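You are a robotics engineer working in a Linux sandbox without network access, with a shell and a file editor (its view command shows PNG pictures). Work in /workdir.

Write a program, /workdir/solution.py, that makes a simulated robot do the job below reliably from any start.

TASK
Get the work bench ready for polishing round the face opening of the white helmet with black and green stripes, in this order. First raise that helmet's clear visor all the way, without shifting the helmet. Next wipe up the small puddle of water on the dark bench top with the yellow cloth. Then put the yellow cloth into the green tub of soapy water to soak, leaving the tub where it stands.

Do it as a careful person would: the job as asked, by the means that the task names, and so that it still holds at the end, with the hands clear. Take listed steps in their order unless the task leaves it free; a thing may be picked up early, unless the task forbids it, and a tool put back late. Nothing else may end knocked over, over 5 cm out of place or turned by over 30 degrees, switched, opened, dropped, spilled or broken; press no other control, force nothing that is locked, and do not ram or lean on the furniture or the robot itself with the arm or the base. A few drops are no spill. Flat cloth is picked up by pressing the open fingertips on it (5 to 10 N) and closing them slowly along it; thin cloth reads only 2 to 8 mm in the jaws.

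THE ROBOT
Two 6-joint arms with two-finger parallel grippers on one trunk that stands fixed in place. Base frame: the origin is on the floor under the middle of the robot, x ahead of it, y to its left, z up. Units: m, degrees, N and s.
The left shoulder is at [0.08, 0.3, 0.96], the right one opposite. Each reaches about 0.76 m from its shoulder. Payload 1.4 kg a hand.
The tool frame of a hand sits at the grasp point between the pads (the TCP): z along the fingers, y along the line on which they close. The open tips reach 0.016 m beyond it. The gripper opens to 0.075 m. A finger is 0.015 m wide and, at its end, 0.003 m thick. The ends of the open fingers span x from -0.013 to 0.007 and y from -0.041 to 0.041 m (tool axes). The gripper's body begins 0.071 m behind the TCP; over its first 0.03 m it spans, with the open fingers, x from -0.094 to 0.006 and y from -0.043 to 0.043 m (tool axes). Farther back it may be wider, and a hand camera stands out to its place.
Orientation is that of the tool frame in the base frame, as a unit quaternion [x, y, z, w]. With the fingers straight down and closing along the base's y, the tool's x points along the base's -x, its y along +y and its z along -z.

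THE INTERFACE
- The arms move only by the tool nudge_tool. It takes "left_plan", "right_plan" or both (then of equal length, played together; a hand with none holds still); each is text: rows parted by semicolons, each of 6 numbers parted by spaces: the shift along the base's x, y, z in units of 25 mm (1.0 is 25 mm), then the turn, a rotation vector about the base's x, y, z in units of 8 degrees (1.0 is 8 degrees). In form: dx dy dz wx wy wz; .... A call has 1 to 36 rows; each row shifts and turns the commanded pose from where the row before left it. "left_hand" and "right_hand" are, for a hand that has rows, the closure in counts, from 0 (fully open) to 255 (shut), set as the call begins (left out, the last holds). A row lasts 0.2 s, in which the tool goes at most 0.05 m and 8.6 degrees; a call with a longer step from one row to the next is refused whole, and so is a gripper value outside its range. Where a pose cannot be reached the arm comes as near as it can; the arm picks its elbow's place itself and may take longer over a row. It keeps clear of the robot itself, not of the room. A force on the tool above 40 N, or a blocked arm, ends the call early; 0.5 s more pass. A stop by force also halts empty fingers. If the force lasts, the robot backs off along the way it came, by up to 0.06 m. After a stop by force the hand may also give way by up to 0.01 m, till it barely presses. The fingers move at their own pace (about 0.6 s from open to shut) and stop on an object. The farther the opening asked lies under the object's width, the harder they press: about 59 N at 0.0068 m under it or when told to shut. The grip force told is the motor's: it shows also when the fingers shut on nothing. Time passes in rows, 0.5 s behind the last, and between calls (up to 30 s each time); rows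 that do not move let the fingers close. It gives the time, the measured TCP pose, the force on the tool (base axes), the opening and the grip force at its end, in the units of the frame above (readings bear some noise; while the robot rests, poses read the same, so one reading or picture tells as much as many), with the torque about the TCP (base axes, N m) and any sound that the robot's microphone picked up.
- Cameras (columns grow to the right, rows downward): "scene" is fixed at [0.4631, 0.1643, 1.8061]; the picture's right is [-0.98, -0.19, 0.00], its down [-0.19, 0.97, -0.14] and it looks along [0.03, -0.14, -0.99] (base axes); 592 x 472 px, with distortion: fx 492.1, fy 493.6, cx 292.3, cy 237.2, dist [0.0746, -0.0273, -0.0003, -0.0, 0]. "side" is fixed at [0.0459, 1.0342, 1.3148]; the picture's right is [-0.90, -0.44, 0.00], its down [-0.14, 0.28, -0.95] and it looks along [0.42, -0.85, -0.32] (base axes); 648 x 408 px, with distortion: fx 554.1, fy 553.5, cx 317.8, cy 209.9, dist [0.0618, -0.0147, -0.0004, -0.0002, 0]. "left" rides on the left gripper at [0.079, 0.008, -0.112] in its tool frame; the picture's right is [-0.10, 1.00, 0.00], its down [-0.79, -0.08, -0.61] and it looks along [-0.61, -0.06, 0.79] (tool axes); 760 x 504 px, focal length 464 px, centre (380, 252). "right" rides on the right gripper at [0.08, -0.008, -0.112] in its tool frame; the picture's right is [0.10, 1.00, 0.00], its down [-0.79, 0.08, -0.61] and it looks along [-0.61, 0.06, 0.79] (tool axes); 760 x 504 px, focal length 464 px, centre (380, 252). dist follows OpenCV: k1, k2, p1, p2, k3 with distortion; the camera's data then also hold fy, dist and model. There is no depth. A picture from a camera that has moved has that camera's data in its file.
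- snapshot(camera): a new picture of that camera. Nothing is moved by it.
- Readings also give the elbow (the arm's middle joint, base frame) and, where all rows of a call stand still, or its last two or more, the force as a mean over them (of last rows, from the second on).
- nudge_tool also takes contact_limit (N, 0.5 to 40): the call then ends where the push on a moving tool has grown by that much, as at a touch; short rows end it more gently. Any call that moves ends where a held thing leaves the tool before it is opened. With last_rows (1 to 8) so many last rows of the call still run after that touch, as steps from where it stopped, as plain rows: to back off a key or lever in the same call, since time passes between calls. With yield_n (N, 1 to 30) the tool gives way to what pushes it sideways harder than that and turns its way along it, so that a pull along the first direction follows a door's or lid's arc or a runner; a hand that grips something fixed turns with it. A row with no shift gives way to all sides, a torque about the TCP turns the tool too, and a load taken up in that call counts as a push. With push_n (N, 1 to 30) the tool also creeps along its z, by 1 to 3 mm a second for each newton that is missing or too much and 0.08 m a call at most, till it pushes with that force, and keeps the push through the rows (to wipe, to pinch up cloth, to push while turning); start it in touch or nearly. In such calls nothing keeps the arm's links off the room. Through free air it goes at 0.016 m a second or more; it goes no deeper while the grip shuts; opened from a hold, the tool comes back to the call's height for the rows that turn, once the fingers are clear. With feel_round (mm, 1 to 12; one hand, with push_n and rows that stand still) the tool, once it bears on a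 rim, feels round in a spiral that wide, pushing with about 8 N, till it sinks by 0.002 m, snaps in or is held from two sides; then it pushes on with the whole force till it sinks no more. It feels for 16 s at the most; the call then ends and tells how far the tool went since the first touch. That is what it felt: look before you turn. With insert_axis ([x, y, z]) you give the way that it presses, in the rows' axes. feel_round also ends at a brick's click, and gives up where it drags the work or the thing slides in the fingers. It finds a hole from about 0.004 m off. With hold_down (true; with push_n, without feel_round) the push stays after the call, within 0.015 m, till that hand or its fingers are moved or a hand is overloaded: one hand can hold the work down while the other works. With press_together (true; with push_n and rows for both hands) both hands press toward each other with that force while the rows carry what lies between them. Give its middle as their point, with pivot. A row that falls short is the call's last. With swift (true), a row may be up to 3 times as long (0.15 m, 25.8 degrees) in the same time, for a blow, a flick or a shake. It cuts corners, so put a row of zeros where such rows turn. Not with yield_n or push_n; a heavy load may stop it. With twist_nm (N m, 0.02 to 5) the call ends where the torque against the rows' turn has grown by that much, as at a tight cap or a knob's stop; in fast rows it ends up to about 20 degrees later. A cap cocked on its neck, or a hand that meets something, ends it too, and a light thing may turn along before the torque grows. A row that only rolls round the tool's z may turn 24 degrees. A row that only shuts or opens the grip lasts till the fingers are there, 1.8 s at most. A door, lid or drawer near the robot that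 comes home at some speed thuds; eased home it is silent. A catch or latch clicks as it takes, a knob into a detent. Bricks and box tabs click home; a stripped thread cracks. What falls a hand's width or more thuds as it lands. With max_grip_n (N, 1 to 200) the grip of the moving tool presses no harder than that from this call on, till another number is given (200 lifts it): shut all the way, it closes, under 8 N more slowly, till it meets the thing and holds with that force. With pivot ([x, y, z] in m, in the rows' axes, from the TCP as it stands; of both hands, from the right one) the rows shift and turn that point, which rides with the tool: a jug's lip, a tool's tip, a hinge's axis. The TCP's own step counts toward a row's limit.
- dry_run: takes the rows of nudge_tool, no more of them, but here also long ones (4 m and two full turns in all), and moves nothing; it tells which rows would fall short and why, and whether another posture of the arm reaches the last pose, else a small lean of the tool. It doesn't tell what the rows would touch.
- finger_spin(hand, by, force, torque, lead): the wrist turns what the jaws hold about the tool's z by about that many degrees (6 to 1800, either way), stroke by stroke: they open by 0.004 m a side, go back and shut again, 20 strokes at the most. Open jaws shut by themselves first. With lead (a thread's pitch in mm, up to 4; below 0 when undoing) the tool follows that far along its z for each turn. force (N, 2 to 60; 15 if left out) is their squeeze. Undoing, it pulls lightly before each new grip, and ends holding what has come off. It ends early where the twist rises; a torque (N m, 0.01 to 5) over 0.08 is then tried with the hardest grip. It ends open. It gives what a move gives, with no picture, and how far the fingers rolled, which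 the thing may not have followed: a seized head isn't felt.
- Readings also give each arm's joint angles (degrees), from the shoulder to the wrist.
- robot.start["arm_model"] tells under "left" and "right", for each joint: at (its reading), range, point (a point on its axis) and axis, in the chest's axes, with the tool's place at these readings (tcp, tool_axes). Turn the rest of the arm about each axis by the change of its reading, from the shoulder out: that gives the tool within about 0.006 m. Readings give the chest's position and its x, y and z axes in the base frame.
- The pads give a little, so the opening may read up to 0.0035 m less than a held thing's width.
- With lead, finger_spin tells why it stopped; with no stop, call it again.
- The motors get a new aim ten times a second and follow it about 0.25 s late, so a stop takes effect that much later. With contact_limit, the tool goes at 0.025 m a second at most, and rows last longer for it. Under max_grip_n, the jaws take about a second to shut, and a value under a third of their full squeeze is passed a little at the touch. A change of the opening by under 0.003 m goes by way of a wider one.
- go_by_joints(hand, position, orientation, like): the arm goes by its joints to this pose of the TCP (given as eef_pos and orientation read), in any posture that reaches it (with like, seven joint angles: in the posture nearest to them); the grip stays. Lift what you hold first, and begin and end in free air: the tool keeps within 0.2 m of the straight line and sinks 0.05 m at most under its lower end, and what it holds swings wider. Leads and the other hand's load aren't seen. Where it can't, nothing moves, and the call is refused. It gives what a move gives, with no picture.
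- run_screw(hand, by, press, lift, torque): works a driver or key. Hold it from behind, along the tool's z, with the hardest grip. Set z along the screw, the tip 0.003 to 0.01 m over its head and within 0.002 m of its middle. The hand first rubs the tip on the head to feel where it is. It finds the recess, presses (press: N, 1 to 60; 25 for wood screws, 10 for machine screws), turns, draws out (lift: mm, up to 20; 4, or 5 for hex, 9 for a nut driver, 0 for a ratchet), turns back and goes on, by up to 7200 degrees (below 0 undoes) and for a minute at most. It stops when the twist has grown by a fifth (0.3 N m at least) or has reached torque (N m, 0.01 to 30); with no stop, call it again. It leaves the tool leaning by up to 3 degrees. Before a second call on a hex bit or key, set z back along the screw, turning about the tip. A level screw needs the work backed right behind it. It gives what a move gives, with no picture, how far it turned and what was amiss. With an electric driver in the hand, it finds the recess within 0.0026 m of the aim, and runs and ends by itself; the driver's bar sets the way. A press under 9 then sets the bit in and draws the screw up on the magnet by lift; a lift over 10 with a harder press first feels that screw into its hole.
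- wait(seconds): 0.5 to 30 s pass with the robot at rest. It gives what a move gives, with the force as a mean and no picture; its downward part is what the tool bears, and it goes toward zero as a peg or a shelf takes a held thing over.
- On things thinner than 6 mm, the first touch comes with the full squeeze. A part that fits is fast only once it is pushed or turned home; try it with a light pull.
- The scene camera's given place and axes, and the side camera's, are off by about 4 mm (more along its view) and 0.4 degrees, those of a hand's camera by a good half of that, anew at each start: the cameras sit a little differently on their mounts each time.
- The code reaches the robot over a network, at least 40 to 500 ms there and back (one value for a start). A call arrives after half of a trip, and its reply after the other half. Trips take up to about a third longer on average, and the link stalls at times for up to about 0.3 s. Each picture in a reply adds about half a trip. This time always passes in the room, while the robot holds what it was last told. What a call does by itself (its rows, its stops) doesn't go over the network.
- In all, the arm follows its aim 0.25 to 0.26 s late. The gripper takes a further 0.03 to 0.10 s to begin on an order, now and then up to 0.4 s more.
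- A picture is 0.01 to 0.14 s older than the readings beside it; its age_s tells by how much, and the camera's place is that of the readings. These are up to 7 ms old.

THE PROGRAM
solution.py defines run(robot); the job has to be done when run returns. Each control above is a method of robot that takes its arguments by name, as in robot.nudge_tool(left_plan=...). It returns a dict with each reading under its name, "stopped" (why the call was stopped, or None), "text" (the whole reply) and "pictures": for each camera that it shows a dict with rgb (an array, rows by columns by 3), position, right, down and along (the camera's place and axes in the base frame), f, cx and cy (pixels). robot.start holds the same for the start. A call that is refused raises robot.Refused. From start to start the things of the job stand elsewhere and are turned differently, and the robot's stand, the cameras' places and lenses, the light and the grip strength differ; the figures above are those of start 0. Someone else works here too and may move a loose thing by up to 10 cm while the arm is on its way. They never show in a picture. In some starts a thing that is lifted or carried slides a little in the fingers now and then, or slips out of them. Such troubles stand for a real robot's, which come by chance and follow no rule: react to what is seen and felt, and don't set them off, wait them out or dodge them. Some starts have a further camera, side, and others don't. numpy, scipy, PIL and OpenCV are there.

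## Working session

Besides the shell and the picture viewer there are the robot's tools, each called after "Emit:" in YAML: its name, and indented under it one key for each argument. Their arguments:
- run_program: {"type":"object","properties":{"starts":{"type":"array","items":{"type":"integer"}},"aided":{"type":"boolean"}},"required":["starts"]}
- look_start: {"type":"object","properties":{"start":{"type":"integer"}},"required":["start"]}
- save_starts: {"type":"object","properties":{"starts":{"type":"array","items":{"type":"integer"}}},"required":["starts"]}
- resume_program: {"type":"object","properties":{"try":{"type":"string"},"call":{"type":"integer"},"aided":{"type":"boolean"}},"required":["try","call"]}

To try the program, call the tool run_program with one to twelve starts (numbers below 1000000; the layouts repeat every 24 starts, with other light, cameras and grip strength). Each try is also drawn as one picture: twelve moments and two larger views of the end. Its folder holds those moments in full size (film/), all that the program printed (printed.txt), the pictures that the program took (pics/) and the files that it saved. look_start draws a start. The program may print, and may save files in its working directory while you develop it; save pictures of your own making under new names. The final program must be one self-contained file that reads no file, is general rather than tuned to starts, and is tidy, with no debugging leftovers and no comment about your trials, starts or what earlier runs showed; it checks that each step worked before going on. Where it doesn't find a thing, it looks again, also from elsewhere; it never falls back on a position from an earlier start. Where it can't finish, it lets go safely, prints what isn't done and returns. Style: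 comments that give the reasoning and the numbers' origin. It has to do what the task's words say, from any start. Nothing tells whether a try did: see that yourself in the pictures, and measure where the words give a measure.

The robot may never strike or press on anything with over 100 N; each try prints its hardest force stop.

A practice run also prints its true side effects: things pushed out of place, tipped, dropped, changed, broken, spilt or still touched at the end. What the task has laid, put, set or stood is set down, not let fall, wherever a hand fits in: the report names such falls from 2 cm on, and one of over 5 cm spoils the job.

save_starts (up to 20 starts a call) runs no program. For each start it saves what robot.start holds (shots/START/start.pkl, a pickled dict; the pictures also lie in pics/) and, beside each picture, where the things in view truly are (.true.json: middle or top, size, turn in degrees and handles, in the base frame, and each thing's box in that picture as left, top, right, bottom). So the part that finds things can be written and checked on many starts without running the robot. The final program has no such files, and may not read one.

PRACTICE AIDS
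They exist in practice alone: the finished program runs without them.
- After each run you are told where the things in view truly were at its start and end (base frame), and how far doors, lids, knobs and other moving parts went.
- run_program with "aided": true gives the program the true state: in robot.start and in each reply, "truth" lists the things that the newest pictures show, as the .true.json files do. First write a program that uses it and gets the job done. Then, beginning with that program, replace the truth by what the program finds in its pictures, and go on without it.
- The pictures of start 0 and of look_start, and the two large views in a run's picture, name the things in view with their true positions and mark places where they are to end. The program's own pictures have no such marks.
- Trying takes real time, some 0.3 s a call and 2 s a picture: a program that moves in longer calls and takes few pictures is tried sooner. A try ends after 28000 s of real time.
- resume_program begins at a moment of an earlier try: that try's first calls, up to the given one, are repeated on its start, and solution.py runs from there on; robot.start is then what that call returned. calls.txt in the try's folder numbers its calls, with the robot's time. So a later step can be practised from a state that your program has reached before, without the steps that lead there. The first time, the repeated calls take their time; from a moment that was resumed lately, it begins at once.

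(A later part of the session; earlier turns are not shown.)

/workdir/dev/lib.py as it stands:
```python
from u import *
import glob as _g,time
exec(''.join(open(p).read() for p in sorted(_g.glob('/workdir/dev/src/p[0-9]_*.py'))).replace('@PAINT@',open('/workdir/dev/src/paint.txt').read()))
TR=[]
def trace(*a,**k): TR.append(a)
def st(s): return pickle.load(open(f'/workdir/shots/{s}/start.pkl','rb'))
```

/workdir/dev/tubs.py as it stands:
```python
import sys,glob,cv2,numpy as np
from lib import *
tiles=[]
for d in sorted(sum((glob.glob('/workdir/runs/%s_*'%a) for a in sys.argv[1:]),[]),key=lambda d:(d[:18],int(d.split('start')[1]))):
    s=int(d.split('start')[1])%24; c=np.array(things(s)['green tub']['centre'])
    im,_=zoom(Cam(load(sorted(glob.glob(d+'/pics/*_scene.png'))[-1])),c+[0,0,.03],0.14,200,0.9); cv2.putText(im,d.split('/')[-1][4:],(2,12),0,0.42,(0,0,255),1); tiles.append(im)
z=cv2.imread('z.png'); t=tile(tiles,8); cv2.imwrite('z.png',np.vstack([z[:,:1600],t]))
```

Emit:
run_program:
  starts: [744,9769,30962,122667,192533,296286,480279,652387,800012,960045]

```text
start 744: the program ran to its end; ended at 195 s after 107 calls; force stops 0; side effects: none; picture: runs/031_start744/film.png
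truly, at the start (base frame, m): white helmet visor middle [0.794, 0.165, 0.887], turned to 19.8 degrees (shut 0.0, open 75.0); yellow polishing cloth middle [0.513, 0.293, 0.753]; green tub middle [0.475, -0.095, 0.814], turned -67.0 degrees; grey helmet visor middle [0.638, 0.543, 0.86], turned to -0.0 degrees (shut 0.0, open 75.0); orange applicator sponge middle [0.662, 0.108, 0.762]; paper cup middle [0.747, 0.349, 0.781], turned -68.0 degrees; grey buffing cloth middle [0.717, -0.154, 0.759]; chin strap ring middle [0.701, 0.495, 0.755], turned -90.0 degrees; black and yellow helmet middle [0.478, -0.409, 0.483], turned 180.0 degrees; grey helmet middle [0.638, 0.629, 0.879], turned 0.0 degrees; matt black helmet middle [0.67, -0.627, 0.764], turned 0.0 degrees; black and yellow helmet visor middle [0.478, -0.315, 0.453], turned to -0.0 degrees (shut 0.0, open 75.0)
truly, at the end (base frame, m): white helmet visor middle [0.849, 0.162, 0.971], turned to 75.0 degrees (shut 0.0, open 75.0); yellow polishing cloth middle [0.477, -0.109, 0.783]; green tub middle [0.475, -0.095, 0.814], turned -67.0 degrees; grey helmet visor middle [0.638, 0.543, 0.86], turned to -0.0 degrees (shut 0.0, open 75.0); grey helmet middle [0.638, 0.629, 0.879], turned 0.0 degrees
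truly, parts that move: white helmet visor turns from 0 (shut) to 75 (open) degrees: 19.8 at the start, 19.8 to 75 on the way, 75 at the end; grey helmet visor turns from 0 (shut) to 75 (open) degrees: -0 at the start, -0 to -0 on the way, -0 at the end; black and yellow helmet visor turns from 0 (shut) to 75 (open) degrees: -0 at the start, -0 to -0 on the way, -0 at the end; white helmet left vent slider slides from 0 (shut) to 9 (open) mm: -0 at the start, -0 to -0 on the way, -0 at the end; spray button slides from 0 (shut) to 5 (open) mm: -0 at the start, -0 to -0 on the way, -0 at the end
All done.

start 9769: the program ran to its end; ended at 168 s after 95 calls; force stops 0; side effects: none; picture: runs/031_start9769/film.png
truly, at the start (base frame, m): white helmet visor middle [0.48, 0.642, 0.887], turned to 19.8 degrees (shut 0.0, open 75.0); yellow polishing cloth middle [0.191, 0.535, 0.753]; green tub middle [0.305, 0.107, 0.814], turned 94.0 degrees; paper cup middle [0.317, 0.74, 0.781], turned -23.0 degrees; grey helmet visor middle [0.103, 0.8, 0.86], turned to -0.0 degrees (shut 0.0, open 75.0); chin strap ring middle [0.181, 0.811, 0.755], turned -45.0 degrees; tissue scrap middle [0.305, 0.789, 0.754]; orange applicator sponge middle [0.427, 0.509, 0.762]; grey helmet middle [0.042, 0.86, 0.879], turned 45.0 degrees; grey work mat middle [0.508, 0.731, 0.751]; red helmet chin strap middle [0.211, 0.962, 0.761]; white helmet right chin strap middle [0.542, 0.753, 0.768]; white helmet middle [0.56, 0.716, 0.881], turned -47.0 degrees; white helmet right vent slider middle [0.554, 0.792, 0.996], slid to -0.0 (shut 0.0, open 0.009); red helmet visor middle [0.268, 1.044, 0.935], turned to 39.6 degrees (shut 0.0, open 75.0)
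truly, at the end (base frame, m): white helmet visor middle [0.521, 0.68, 0.971], turned to 75.0 degrees (shut 0.0, open 75.0); yellow polishing cloth middle [0.302, 0.106, 0.776]; green tub middle [0.305, 0.107, 0.814], turned 94.0 degrees; orange applicator sponge middle [0.427, 0.509, 0.762]; paper cup middle [0.317, 0.74, 0.781], turned -23.0 degrees; grey buffing cloth middle [0.651, 0.363, 0.759]; yellow glue pack middle [0.724, 0.451, 0.881], turned -43.0 degrees; white helmet middle [0.56, 0.716, 0.881], turned -48.0 degrees; white helmet left vent slider middle [0.636, 0.703, 0.996], slid to -0.0 (shut 0.0, open 0.009); cork sanding block middle [0.685, 0.501, 0.772], turned -42.0 degrees; cotton swab middle [0.697, 0.496, 0.789], turned -47.0 degrees
truly, parts that move: white helmet visor turns from 0 (shut) to 75 (open) degrees: 19.8 at the start, 19.8 to 75 on the way, 75 at the end; grey helmet visor turns from 0 (shut) to 75 (open) degrees: -0 at the start, -0 to -0 on the way, -0 at the end; white helmet right vent slider slides from 0 (shut) to 9 (open) mm: -0 at the start, -0 to -0 on the way, -0 at the end; red helmet visor turns from 0 (shut) to 75 (open) degrees: 39.6 at the start, 39.6 to 39.6 on the way, 39.6 at the end; white helmet left vent slider slides from 0 (shut) to 9 (open) mm: -0 at the start, -0 to -0 on the way, -0 at the end; spray button slides from 0 (shut) to 5 (open) mm: -0 at the start, -0 to -0 on the way, -0 at the end
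All done.

start 30962: the program ran to its end; ended at 186 s after 107 calls; force stops 0; side effects: none; picture: runs/031_start30962/film.png
truly, at the start (base frame, m): white helmet visor middle [0.794, 0.115, 0.887], turned to 19.8 degrees (shut 0.0, open 75.0); yellow polishing cloth middle [0.513, 0.243, 0.753]; green tub middle [0.391, -0.137, 0.814], turned 153.0 degrees; grey helmet visor middle [0.638, 0.493, 0.86], turned to -0.0 degrees (shut 0.0, open 75.0); grey buffing cloth middle [0.717, -0.204, 0.759]; chin strap ring middle [0.701, 0.445, 0.755], turned -90.0 degrees; paper cup middle [0.747, 0.299, 0.781], turned -68.0 degrees; orange applicator sponge middle [0.662, 0.058, 0.762]; grey helmet middle [0.638, 0.579, 0.879], turned 0.0 degrees; black and yellow helmet middle [0.478, -0.459, 0.483], turned 180.0 degrees; yellow glue pack middle [0.831, -0.192, 0.881], turned -88.0 degrees; black and yellow helmet visor middle [0.478, -0.365, 0.453], turned to -0.0 degrees (shut 0.0, open 75.0)
truly, at the end (base frame, m): white helmet visor middle [0.85, 0.112, 0.971], turned to 75.0 degrees (shut 0.0, open 75.0); yellow polishing cloth middle [0.397, -0.128, 0.773]; green tub middle [0.391, -0.137, 0.814], turned 153.0 degrees; grey helmet visor middle [0.638, 0.493, 0.86], turned to -0.0 degrees (shut 0.0, open 75.0); grey helmet middle [0.638, 0.579, 0.879], turned 0.0 degrees
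truly, parts that move: white helmet visor turns from 0 (shut) to 75 (open) degrees: 19.8 at the start, 19.8 to 75 on the way, 75 at the end; grey helmet visor turns from 0 (shut) to 75 (open) degrees: -0 at the start, -0 to -0 on the way, -0 at the end; black and yellow helmet visor turns from 0 (shut) to 75 (open) degrees: -0 at the start, -0 to -0 on the way, -0 at the end; white helmet right vent slider slides from 0 (shut) to 9 (open) mm: -0 at the start, -0 to -0 on the way, -0 at the end; white helmet left vent slider slides from 0 (shut) to 9 (open) mm: -0 at the start, -0 to -0 on the way, -0 at the end; spray button slides from 0 (shut) to 5 (open) mm: -0 at the start, -0 to -0 on the way, -0 at the end
All done.

start 122667: the program ran to its end; ended at 166 s after 95 calls; force stops 0; side effects: none; picture: runs/031_start122667/film.png
truly, at the start (base frame, m): white helmet visor middle [0.794, 0.115, 0.887], turned to 19.8 degrees (shut 0.0, open 75.0); yellow polishing cloth middle [0.513, 0.243, 0.753]; green tub middle [0.439, -0.077, 0.814], turned -173.0 degrees; grey helmet visor middle [0.638, 0.493, 0.86], turned to -0.0 degrees (shut 0.0, open 75.0); grey buffing cloth middle [0.717, -0.204, 0.759]; chin strap ring middle [0.701, 0.445, 0.755], turned -90.0 degrees; paper cup middle [0.747, 0.299, 0.781], turned -68.0 degrees; orange applicator sponge middle [0.662, 0.058, 0.762]; grey helmet middle [0.638, 0.579, 0.879], turned 0.0 degrees; black and yellow helmet middle [0.478, -0.459, 0.483], turned 180.0 degrees; yellow glue pack middle [0.831, -0.192, 0.881], turned -88.0 degrees; black and yellow helmet visor middle [0.478, -0.365, 0.453], turned to -0.0 degrees (shut 0.0, open 75.0)
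truly, at the end (base frame, m): white helmet visor middle [0.849, 0.112, 0.971], turned to 75.0 degrees (shut 0.0, open 75.0); yellow polishing cloth middle [0.432, -0.068, 0.769]; green tub middle [0.439, -0.077, 0.814], turned -173.0 degrees; grey helmet visor middle [0.638, 0.493, 0.86], turned to -0.0 degrees (shut 0.0, open 75.0); grey helmet middle [0.638, 0.579, 0.879], turned 0.0 degrees
truly, parts that move: white helmet visor turns from 0 (shut) to 75 (open) degrees: 19.8 at the start, 19.8 to 75 on the way, 75 at the end; grey helmet visor turns from 0 (shut) to 75 (open) degrees: -0 at the start, -0 to -0 on the way, -0 at the end; black and yellow helmet visor turns from 0 (shut) to 75 (open) degrees: -0 at the start, -0 to -0 on the way, -0 at the end; white helmet right vent slider slides from 0 (shut) to 9 (open) mm: -0 at the start, -0 to -0 on the way, -0 at the end; white helmet left vent slider slides from 0 (shut) to 9 (open) mm: -0 at the start, -0 to -0 on the way, -0 at the end; spray button slides from 0 (shut) to 5 (open) mm: -0 at the start, -0 to -0 on the way, -0 at the end
All done.

start 192533: the program ran to its end; ended at 200 s after 99 calls; force stops 0; side effects: none; picture: runs/031_start192533/film.png
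truly, at the start (base frame, m): white helmet visor middle [0.794, 0.115, 0.887], turned to 19.8 degrees (shut 0.0, open 75.0); yellow polishing cloth middle [0.513, 0.243, 0.753]; green tub middle [0.326, -0.114, 0.814], turned -134.0 degrees; grey helmet visor middle [0.638, 0.493, 0.86], turned to -0.0 degrees (shut 0.0, open 75.0); grey buffing cloth middle [0.717, -0.204, 0.759]; chin strap ring middle [0.701, 0.445, 0.755], turned -90.0 degrees; paper cup middle [0.747, 0.299, 0.781], turned -68.0 degrees; orange applicator sponge middle [0.662, 0.058, 0.762]; grey helmet middle [0.638, 0.579, 0.879], turned 0.0 degrees; tissue scrap middle [0.774, 0.342, 0.754]; black and yellow helmet middle [0.478, -0.459, 0.483], turned 180.0 degrees; yellow glue pack middle [0.831, -0.192, 0.881], turned -88.0 degrees; black and yellow helmet visor middle [0.478, -0.365, 0.453], turned to -0.0 degrees (shut 0.0, open 75.0)
truly, at the end (base frame, m): white helmet visor middle [0.849, 0.112, 0.971], turned to 75.0 degrees (shut 0.0, open 75.0); yellow polishing cloth middle [0.332, -0.119, 0.772]; green tub middle [0.326, -0.114, 0.814], turned -134.0 degrees; grey helmet visor middle [0.638, 0.493, 0.86], turned to -0.0 degrees (shut 0.0, open 75.0); grey helmet middle [0.638, 0.579, 0.879], turned 0.0 degrees
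truly, parts that move: white helmet visor turns from 0 (shut) to 75 (open) degrees: 19.8 at the start, 19.8 to 75 on the way, 75 at the end; grey helmet visor turns from 0 (shut) to 75 (open) degrees: -0 at the start, -0 to -0 on the way, -0 at the end; black and yellow helmet visor turns from 0 (shut) to 75 (open) degrees: -0 at the start, -0 to -0 on the way, -0 at the end; white helmet right vent slider slides from 0 (shut) to 9 (open) mm: -0 at the start, -0 to -0 on the way, -0 at the end; white helmet left vent slider slides from 0 (shut) to 9 (open) mm: -0 at the start, -0 to -0 on the way, -0 at the end; spray button slides from 0 (shut) to 5 (open) mm: -0 at the start, -0 to -0 on the way, -0 at the end
All done.

start 296286: the program ran to its end; ended at 190 s after 96 calls; force stops 0; side effects: none; picture: runs/031_start296286/film.png
truly, at the start (base frame, m): white helmet visor middle [0.48, 0.642, 0.887], turned to 19.8 degrees (shut 0.0, open 75.0); yellow polishing cloth middle [0.191, 0.535, 0.753]; green tub middle [0.388, 0.083, 0.814], turned -154.0 degrees; grey helmet visor middle [0.103, 0.8, 0.86], turned to -0.0 degrees (shut 0.0, open 75.0); paper cup middle [0.317, 0.74, 0.781], turned -23.0 degrees; chin strap ring middle [0.181, 0.811, 0.755], turned -45.0 degrees; tissue scrap middle [0.305, 0.789, 0.754]; grey helmet middle [0.042, 0.86, 0.879], turned 45.0 degrees; orange applicator sponge middle [0.427, 0.509, 0.762]; red helmet chin strap middle [0.211, 0.962, 0.761]; grey work mat middle [0.508, 0.731, 0.751]; white helmet middle [0.56, 0.716, 0.881], turned -47.0 degrees; red helmet visor middle [0.268, 1.044, 0.935], turned to 39.6 degrees (shut 0.0, open 75.0)
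truly, at the end (base frame, m): white helmet visor middle [0.521, 0.68, 0.971], turned to 75.0 degrees (shut 0.0, open 75.0); yellow polishing cloth middle [0.392, 0.097, 0.775]; green tub middle [0.388, 0.083, 0.814], turned -154.0 degrees; orange applicator sponge middle [0.427, 0.509, 0.762]; paper cup middle [0.317, 0.74, 0.781], turned -23.0 degrees; yellow glue pack middle [0.724, 0.451, 0.881], turned -43.0 degrees; white helmet middle [0.56, 0.716, 0.881], turned -48.0 degrees; grey buffing cloth middle [0.651, 0.363, 0.759]; white helmet left vent slider middle [0.636, 0.703, 0.996], slid to 0.0 (shut 0.0, open 0.009)
truly, parts that move: white helmet visor turns from 0 (shut) to 75 (open) degrees: 19.8 at the start, 19.8 to 75 on the way, 75 at the end; grey helmet visor turns from 0 (shut) to 75 (open) degrees: -0 at the start, -0 to -0 on the way, -0 at the end; red helmet visor turns from 0 (shut) to 75 (open) degrees: 39.6 at the start, 39.6 to 39.6 on the way, 39.6 at the end; white helmet left vent slider slides from 0 (shut) to 9 (open) mm: -0 at the start, -0 to -0 on the way, 0 at the end; spray button slides from 0 (shut) to 5 (open) mm: -0 at the start, -0 to -0 on the way, -0 at the end; white helmet right vent slider slides from 0 (shut) to 9 (open) mm: -0 at the start, -0 to -0 on the way, -0 at the end; black and yellow helmet visor turns from 0 (shut) to 75 (open) degrees: -0 at the start, -0 to -0 on the way, -0 at the end
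All done.

start 480279: the program ran to its end; ended at 216 s after 100 calls; force stops 0; side effects: none; picture: runs/031_start480279/film.png
truly, at the start (base frame, m): white helmet visor middle [0.794, 0.115, 0.887], turned to 19.8 degrees (shut 0.0, open 75.0); yellow polishing cloth middle [0.513, 0.243, 0.753]; green tub middle [0.378, -0.109, 0.814], turned 98.0 degrees; grey helmet visor middle [0.638, 0.493, 0.86], turned to -0.0 degrees (shut 0.0, open 75.0); grey buffing cloth middle [0.717, -0.204, 0.759]; paper cup middle [0.747, 0.299, 0.781], turned -68.0 degrees; chin strap ring middle [0.701, 0.445, 0.755], turned -90.0 degrees; orange applicator sponge middle [0.662, 0.058, 0.762]; grey helmet middle [0.638, 0.579, 0.879], turned 0.0 degrees; yellow glue pack middle [0.831, -0.192, 0.881], turned -88.0 degrees; black and yellow helmet middle [0.478, -0.459, 0.483], turned 180.0 degrees; black and yellow helmet visor middle [0.478, -0.365, 0.453], turned to -0.0 degrees (shut 0.0, open 75.0)
truly, at the end (base frame, m): white helmet visor middle [0.849, 0.112, 0.971], turned to 75.0 degrees (shut 0.0, open 75.0); yellow polishing cloth middle [0.369, -0.113, 0.78]; green tub middle [0.378, -0.109, 0.814], turned 98.0 degrees; grey helmet visor middle [0.638, 0.493, 0.86], turned to -0.0 degrees (shut 0.0, open 75.0); grey helmet middle [0.638, 0.579, 0.879], turned 0.0 degrees
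truly, parts that move: white helmet visor turns from 0 (shut) to 75 (open) degrees: 19.8 at the start, 19.8 to 75 on the way, 75 at the end; grey helmet visor turns from 0 (shut) to 75 (open) degrees: -0 at the start, -0 to -0 on the way, -0 at the end; black and yellow helmet visor turns from 0 (shut) to 75 (open) degrees: -0 at the start, -0 to -0 on the way, -0 at the end; white helmet right vent slider slides from 0 (shut) to 9 (open) mm: -0 at the start, -0 to -0 on the way, 0 at the end; white helmet left vent slider slides from 0 (shut) to 9 (open) mm: -0 at the start, -0 to -0 on the way, -0 at the end; spray button slides from 0 (shut) to 5 (open) mm: -0 at the start, -0 to -0 on the way, -0 at the end
All done.

start 652387: the program ran to its end; ended at 178 s after 101 calls; force stops 0; side effects: none; picture: runs/031_start652387/film.png
truly, at the start (base frame, m): white helmet visor middle [0.794, 0.115, 0.887], turned to 19.8 degrees (shut 0.0, open 75.0); yellow polishing cloth middle [0.513, 0.243, 0.753]; green tub middle [0.315, -0.135, 0.814], turned -128.0 degrees; grey helmet visor middle [0.638, 0.493, 0.86], turned to -0.0 degrees (shut 0.0, open 75.0); grey buffing cloth middle [0.717, -0.204, 0.759]; chin strap ring middle [0.701, 0.445, 0.755], turned -90.0 degrees; paper cup middle [0.747, 0.299, 0.781], turned -68.0 degrees; orange applicator sponge middle [0.662, 0.058, 0.762]; grey helmet middle [0.638, 0.579, 0.879], turned 0.0 degrees; black and yellow helmet middle [0.478, -0.459, 0.483], turned 180.0 degrees; yellow glue pack middle [0.831, -0.192, 0.881], turned -88.0 degrees; black and yellow helmet visor middle [0.478, -0.365, 0.453], turned to -0.0 degrees (shut 0.0, open 75.0)
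truly, at the end (base frame, m): white helmet visor middle [0.849, 0.112, 0.971], turned to 75.0 degrees (shut 0.0, open 75.0); yellow polishing cloth middle [0.315, -0.145, 0.773]; green tub middle [0.315, -0.135, 0.814], turned -128.0 degrees; grey helmet visor middle [0.638, 0.493, 0.86], turned to -0.0 degrees (shut 0.0, open 75.0); grey helmet middle [0.638, 0.579, 0.879], turned 0.0 degrees
truly, parts that move: white helmet visor turns from 0 (shut) to 75 (open) degrees: 19.8 at the start, 19.8 to 75 on the way, 75 at the end; grey helmet visor turns from 0 (shut) to 75 (open) degrees: -0 at the start, -0 to -0 on the way, -0 at the end; black and yellow helmet visor turns from 0 (shut) to 75 (open) degrees: -0 at the start, -0 to -0 on the way, -0 at the end; white helmet right vent slider slides from 0 (shut) to 9 (open) mm: -0 at the start, -0 to -0 on the way, -0 at the end; spray button slides from 0 (shut) to 5 (open) mm: -0 at the start, -0 to -0 on the way, -0 at the end; white helmet left vent slider slides from 0 (shut) to 9 (open) mm: -0 at the start, -0 to -0 on the way, -0 at the end
All done.

start 800012: the program ran to its end; ended at 192 s after 102 calls; force stops 0; side effects: none; picture: runs/031_start800012/film.png
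truly, at the start (base frame, m): white helmet visor middle [0.794, 0.065, 0.887], turned to 19.8 degrees (shut 0.0, open 75.0); yellow polishing cloth middle [0.513, 0.193, 0.753]; green tub middle [0.338, -0.115, 0.814], turned 0.0 degrees; grey helmet visor middle [0.638, 0.443, 0.86], turned to -0.0 degrees (shut 0.0, open 75.0); grey buffing cloth middle [0.717, -0.254, 0.759]; grey helmet middle [0.638, 0.529, 0.879], turned 0.0 degrees; chin strap ring middle [0.701, 0.395, 0.755], turned -90.0 degrees; paper cup middle [0.747, 0.249, 0.781], turned -68.0 degrees; orange applicator sponge middle [0.662, 0.008, 0.762]; yellow glue pack middle [0.831, -0.242, 0.881], turned -88.0 degrees
truly, at the end (base frame, m): white helmet visor middle [0.849, 0.062, 0.971], turned to 74.9 degrees (shut 0.0, open 75.0); yellow polishing cloth middle [0.328, -0.133, 0.772]; green tub middle [0.338, -0.115, 0.814], turned 0.0 degrees; grey helmet visor middle [0.638, 0.443, 0.86], turned to -0.0 degrees (shut 0.0, open 75.0); grey helmet middle [0.638, 0.529, 0.879], turned 0.0 degrees
truly, parts that move: white helmet visor turns from 0 (shut) to 75 (open) degrees: 19.8 at the start, 19.8 to 74.9 on the way, 74.9 at the end; grey helmet visor turns from 0 (shut) to 75 (open) degrees: -0 at the start, -0 to -0 on the way, -0 at the end; white helmet right vent slider slides from 0 (shut) to 9 (open) mm: -0 at the start, -0 to -0 on the way, -0 at the end; white helmet left vent slider slides from 0 (shut) to 9 (open) mm: -0 at the start, -0 to -0 on the way, 0 at the end; spray button slides from 0 (shut) to 5 (open) mm: -0 at the start, -0 to -0 on the way, -0 at the end
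All done.

start 960045: the program ran to its end; ended at 197 s after 104 calls; force stops 0; side effects: none; picture: runs/031_start960045/film.png
truly, at the start (base frame, m): white helmet visor middle [0.794, 0.065, 0.887], turned to 19.8 degrees (shut 0.0, open 75.0); yellow polishing cloth middle [0.513, 0.193, 0.753]; green tub middle [0.423, -0.129, 0.814], turned 106.0 degrees; grey helmet visor middle [0.638, 0.443, 0.86], turned to -0.0 degrees (shut 0.0, open 75.0); grey helmet middle [0.638, 0.529, 0.879], turned 0.0 degrees; chin strap ring middle [0.701, 0.395, 0.755], turned -90.0 degrees; grey buffing cloth middle [0.717, -0.254, 0.759]; paper cup middle [0.747, 0.249, 0.781], turned -68.0 degrees; grey helmet right vent slider middle [0.584, 0.631, 0.957], slid to -0.0 (shut 0.0, open 0.009); tissue scrap middle [0.774, 0.292, 0.754]; orange applicator sponge middle [0.662, 0.008, 0.762]; yellow glue pack middle [0.831, -0.242, 0.881], turned -88.0 degrees; grey helmet left vent slider middle [0.692, 0.631, 0.957], slid to -0.0 (shut 0.0, open 0.009)
truly, at the end (base frame, m): white helmet visor middle [0.849, 0.062, 0.971], turned to 75.0 degrees (shut 0.0, open 75.0); yellow polishing cloth middle [0.435, -0.14, 0.783]; green tub middle [0.423, -0.129, 0.814], turned 106.0 degrees; grey helmet right vent slider middle [0.584, 0.631, 0.957], slid to -0.0 (shut 0.0, open 0.009); grey helmet visor middle [0.638, 0.443, 0.86], turned to -0.0 degrees (shut 0.0, open 75.0); grey helmet middle [0.638, 0.529, 0.879], turned 0.0 degrees; grey helmet left vent slider middle [0.692, 0.631, 0.957], slid to -0.0 (shut 0.0, open 0.009)
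truly, parts that move: white helmet visor turns from 0 (shut) to 75 (open) degrees: 19.8 at the start, 19.8 to 75 on the way, 75 at the end; grey helmet visor turns from 0 (shut) to 75 (open) degrees: -0 at the start, -0 to -0 on the way, -0 at the end; grey helmet right vent slider slides from 0 (shut) to 9 (open) mm: -0 at the start, -0 to -0 on the way, -0 at the end; grey helmet left vent slider slides from 0 (shut) to 9 (open) mm: -0 at the start, -0 to -0 on the way, -0 at the end; white helmet right vent slider slides from 0 (shut) to 9 (open) mm: -0 at the start, -0 to -0 on the way, -0 at the end; white helmet left vent slider slides from 0 (shut) to 9 (open) mm: -0 at the start, -0 to -0 on the way, -0 at the end; spray button slides from 0 (shut) to 5 (open) mm: -0 at the start, -0 to -0 on the way, -0 at the end
All done.
```

```bash
cd /workdir; md5sum solution.py dev/solution_final.py; cd /workdir/dev; python insp2.py 031 >/dev/null; python tubs.py 031; ls -la z.png
```

```text
c1db7a79f610a708541b524c5e92298e  solution.py
c1db7a79f610a708541b524c5e92298e  dev/solution_final.py
-rw-r--r-- 1 agent agent 1874268 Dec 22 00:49 z.png
```

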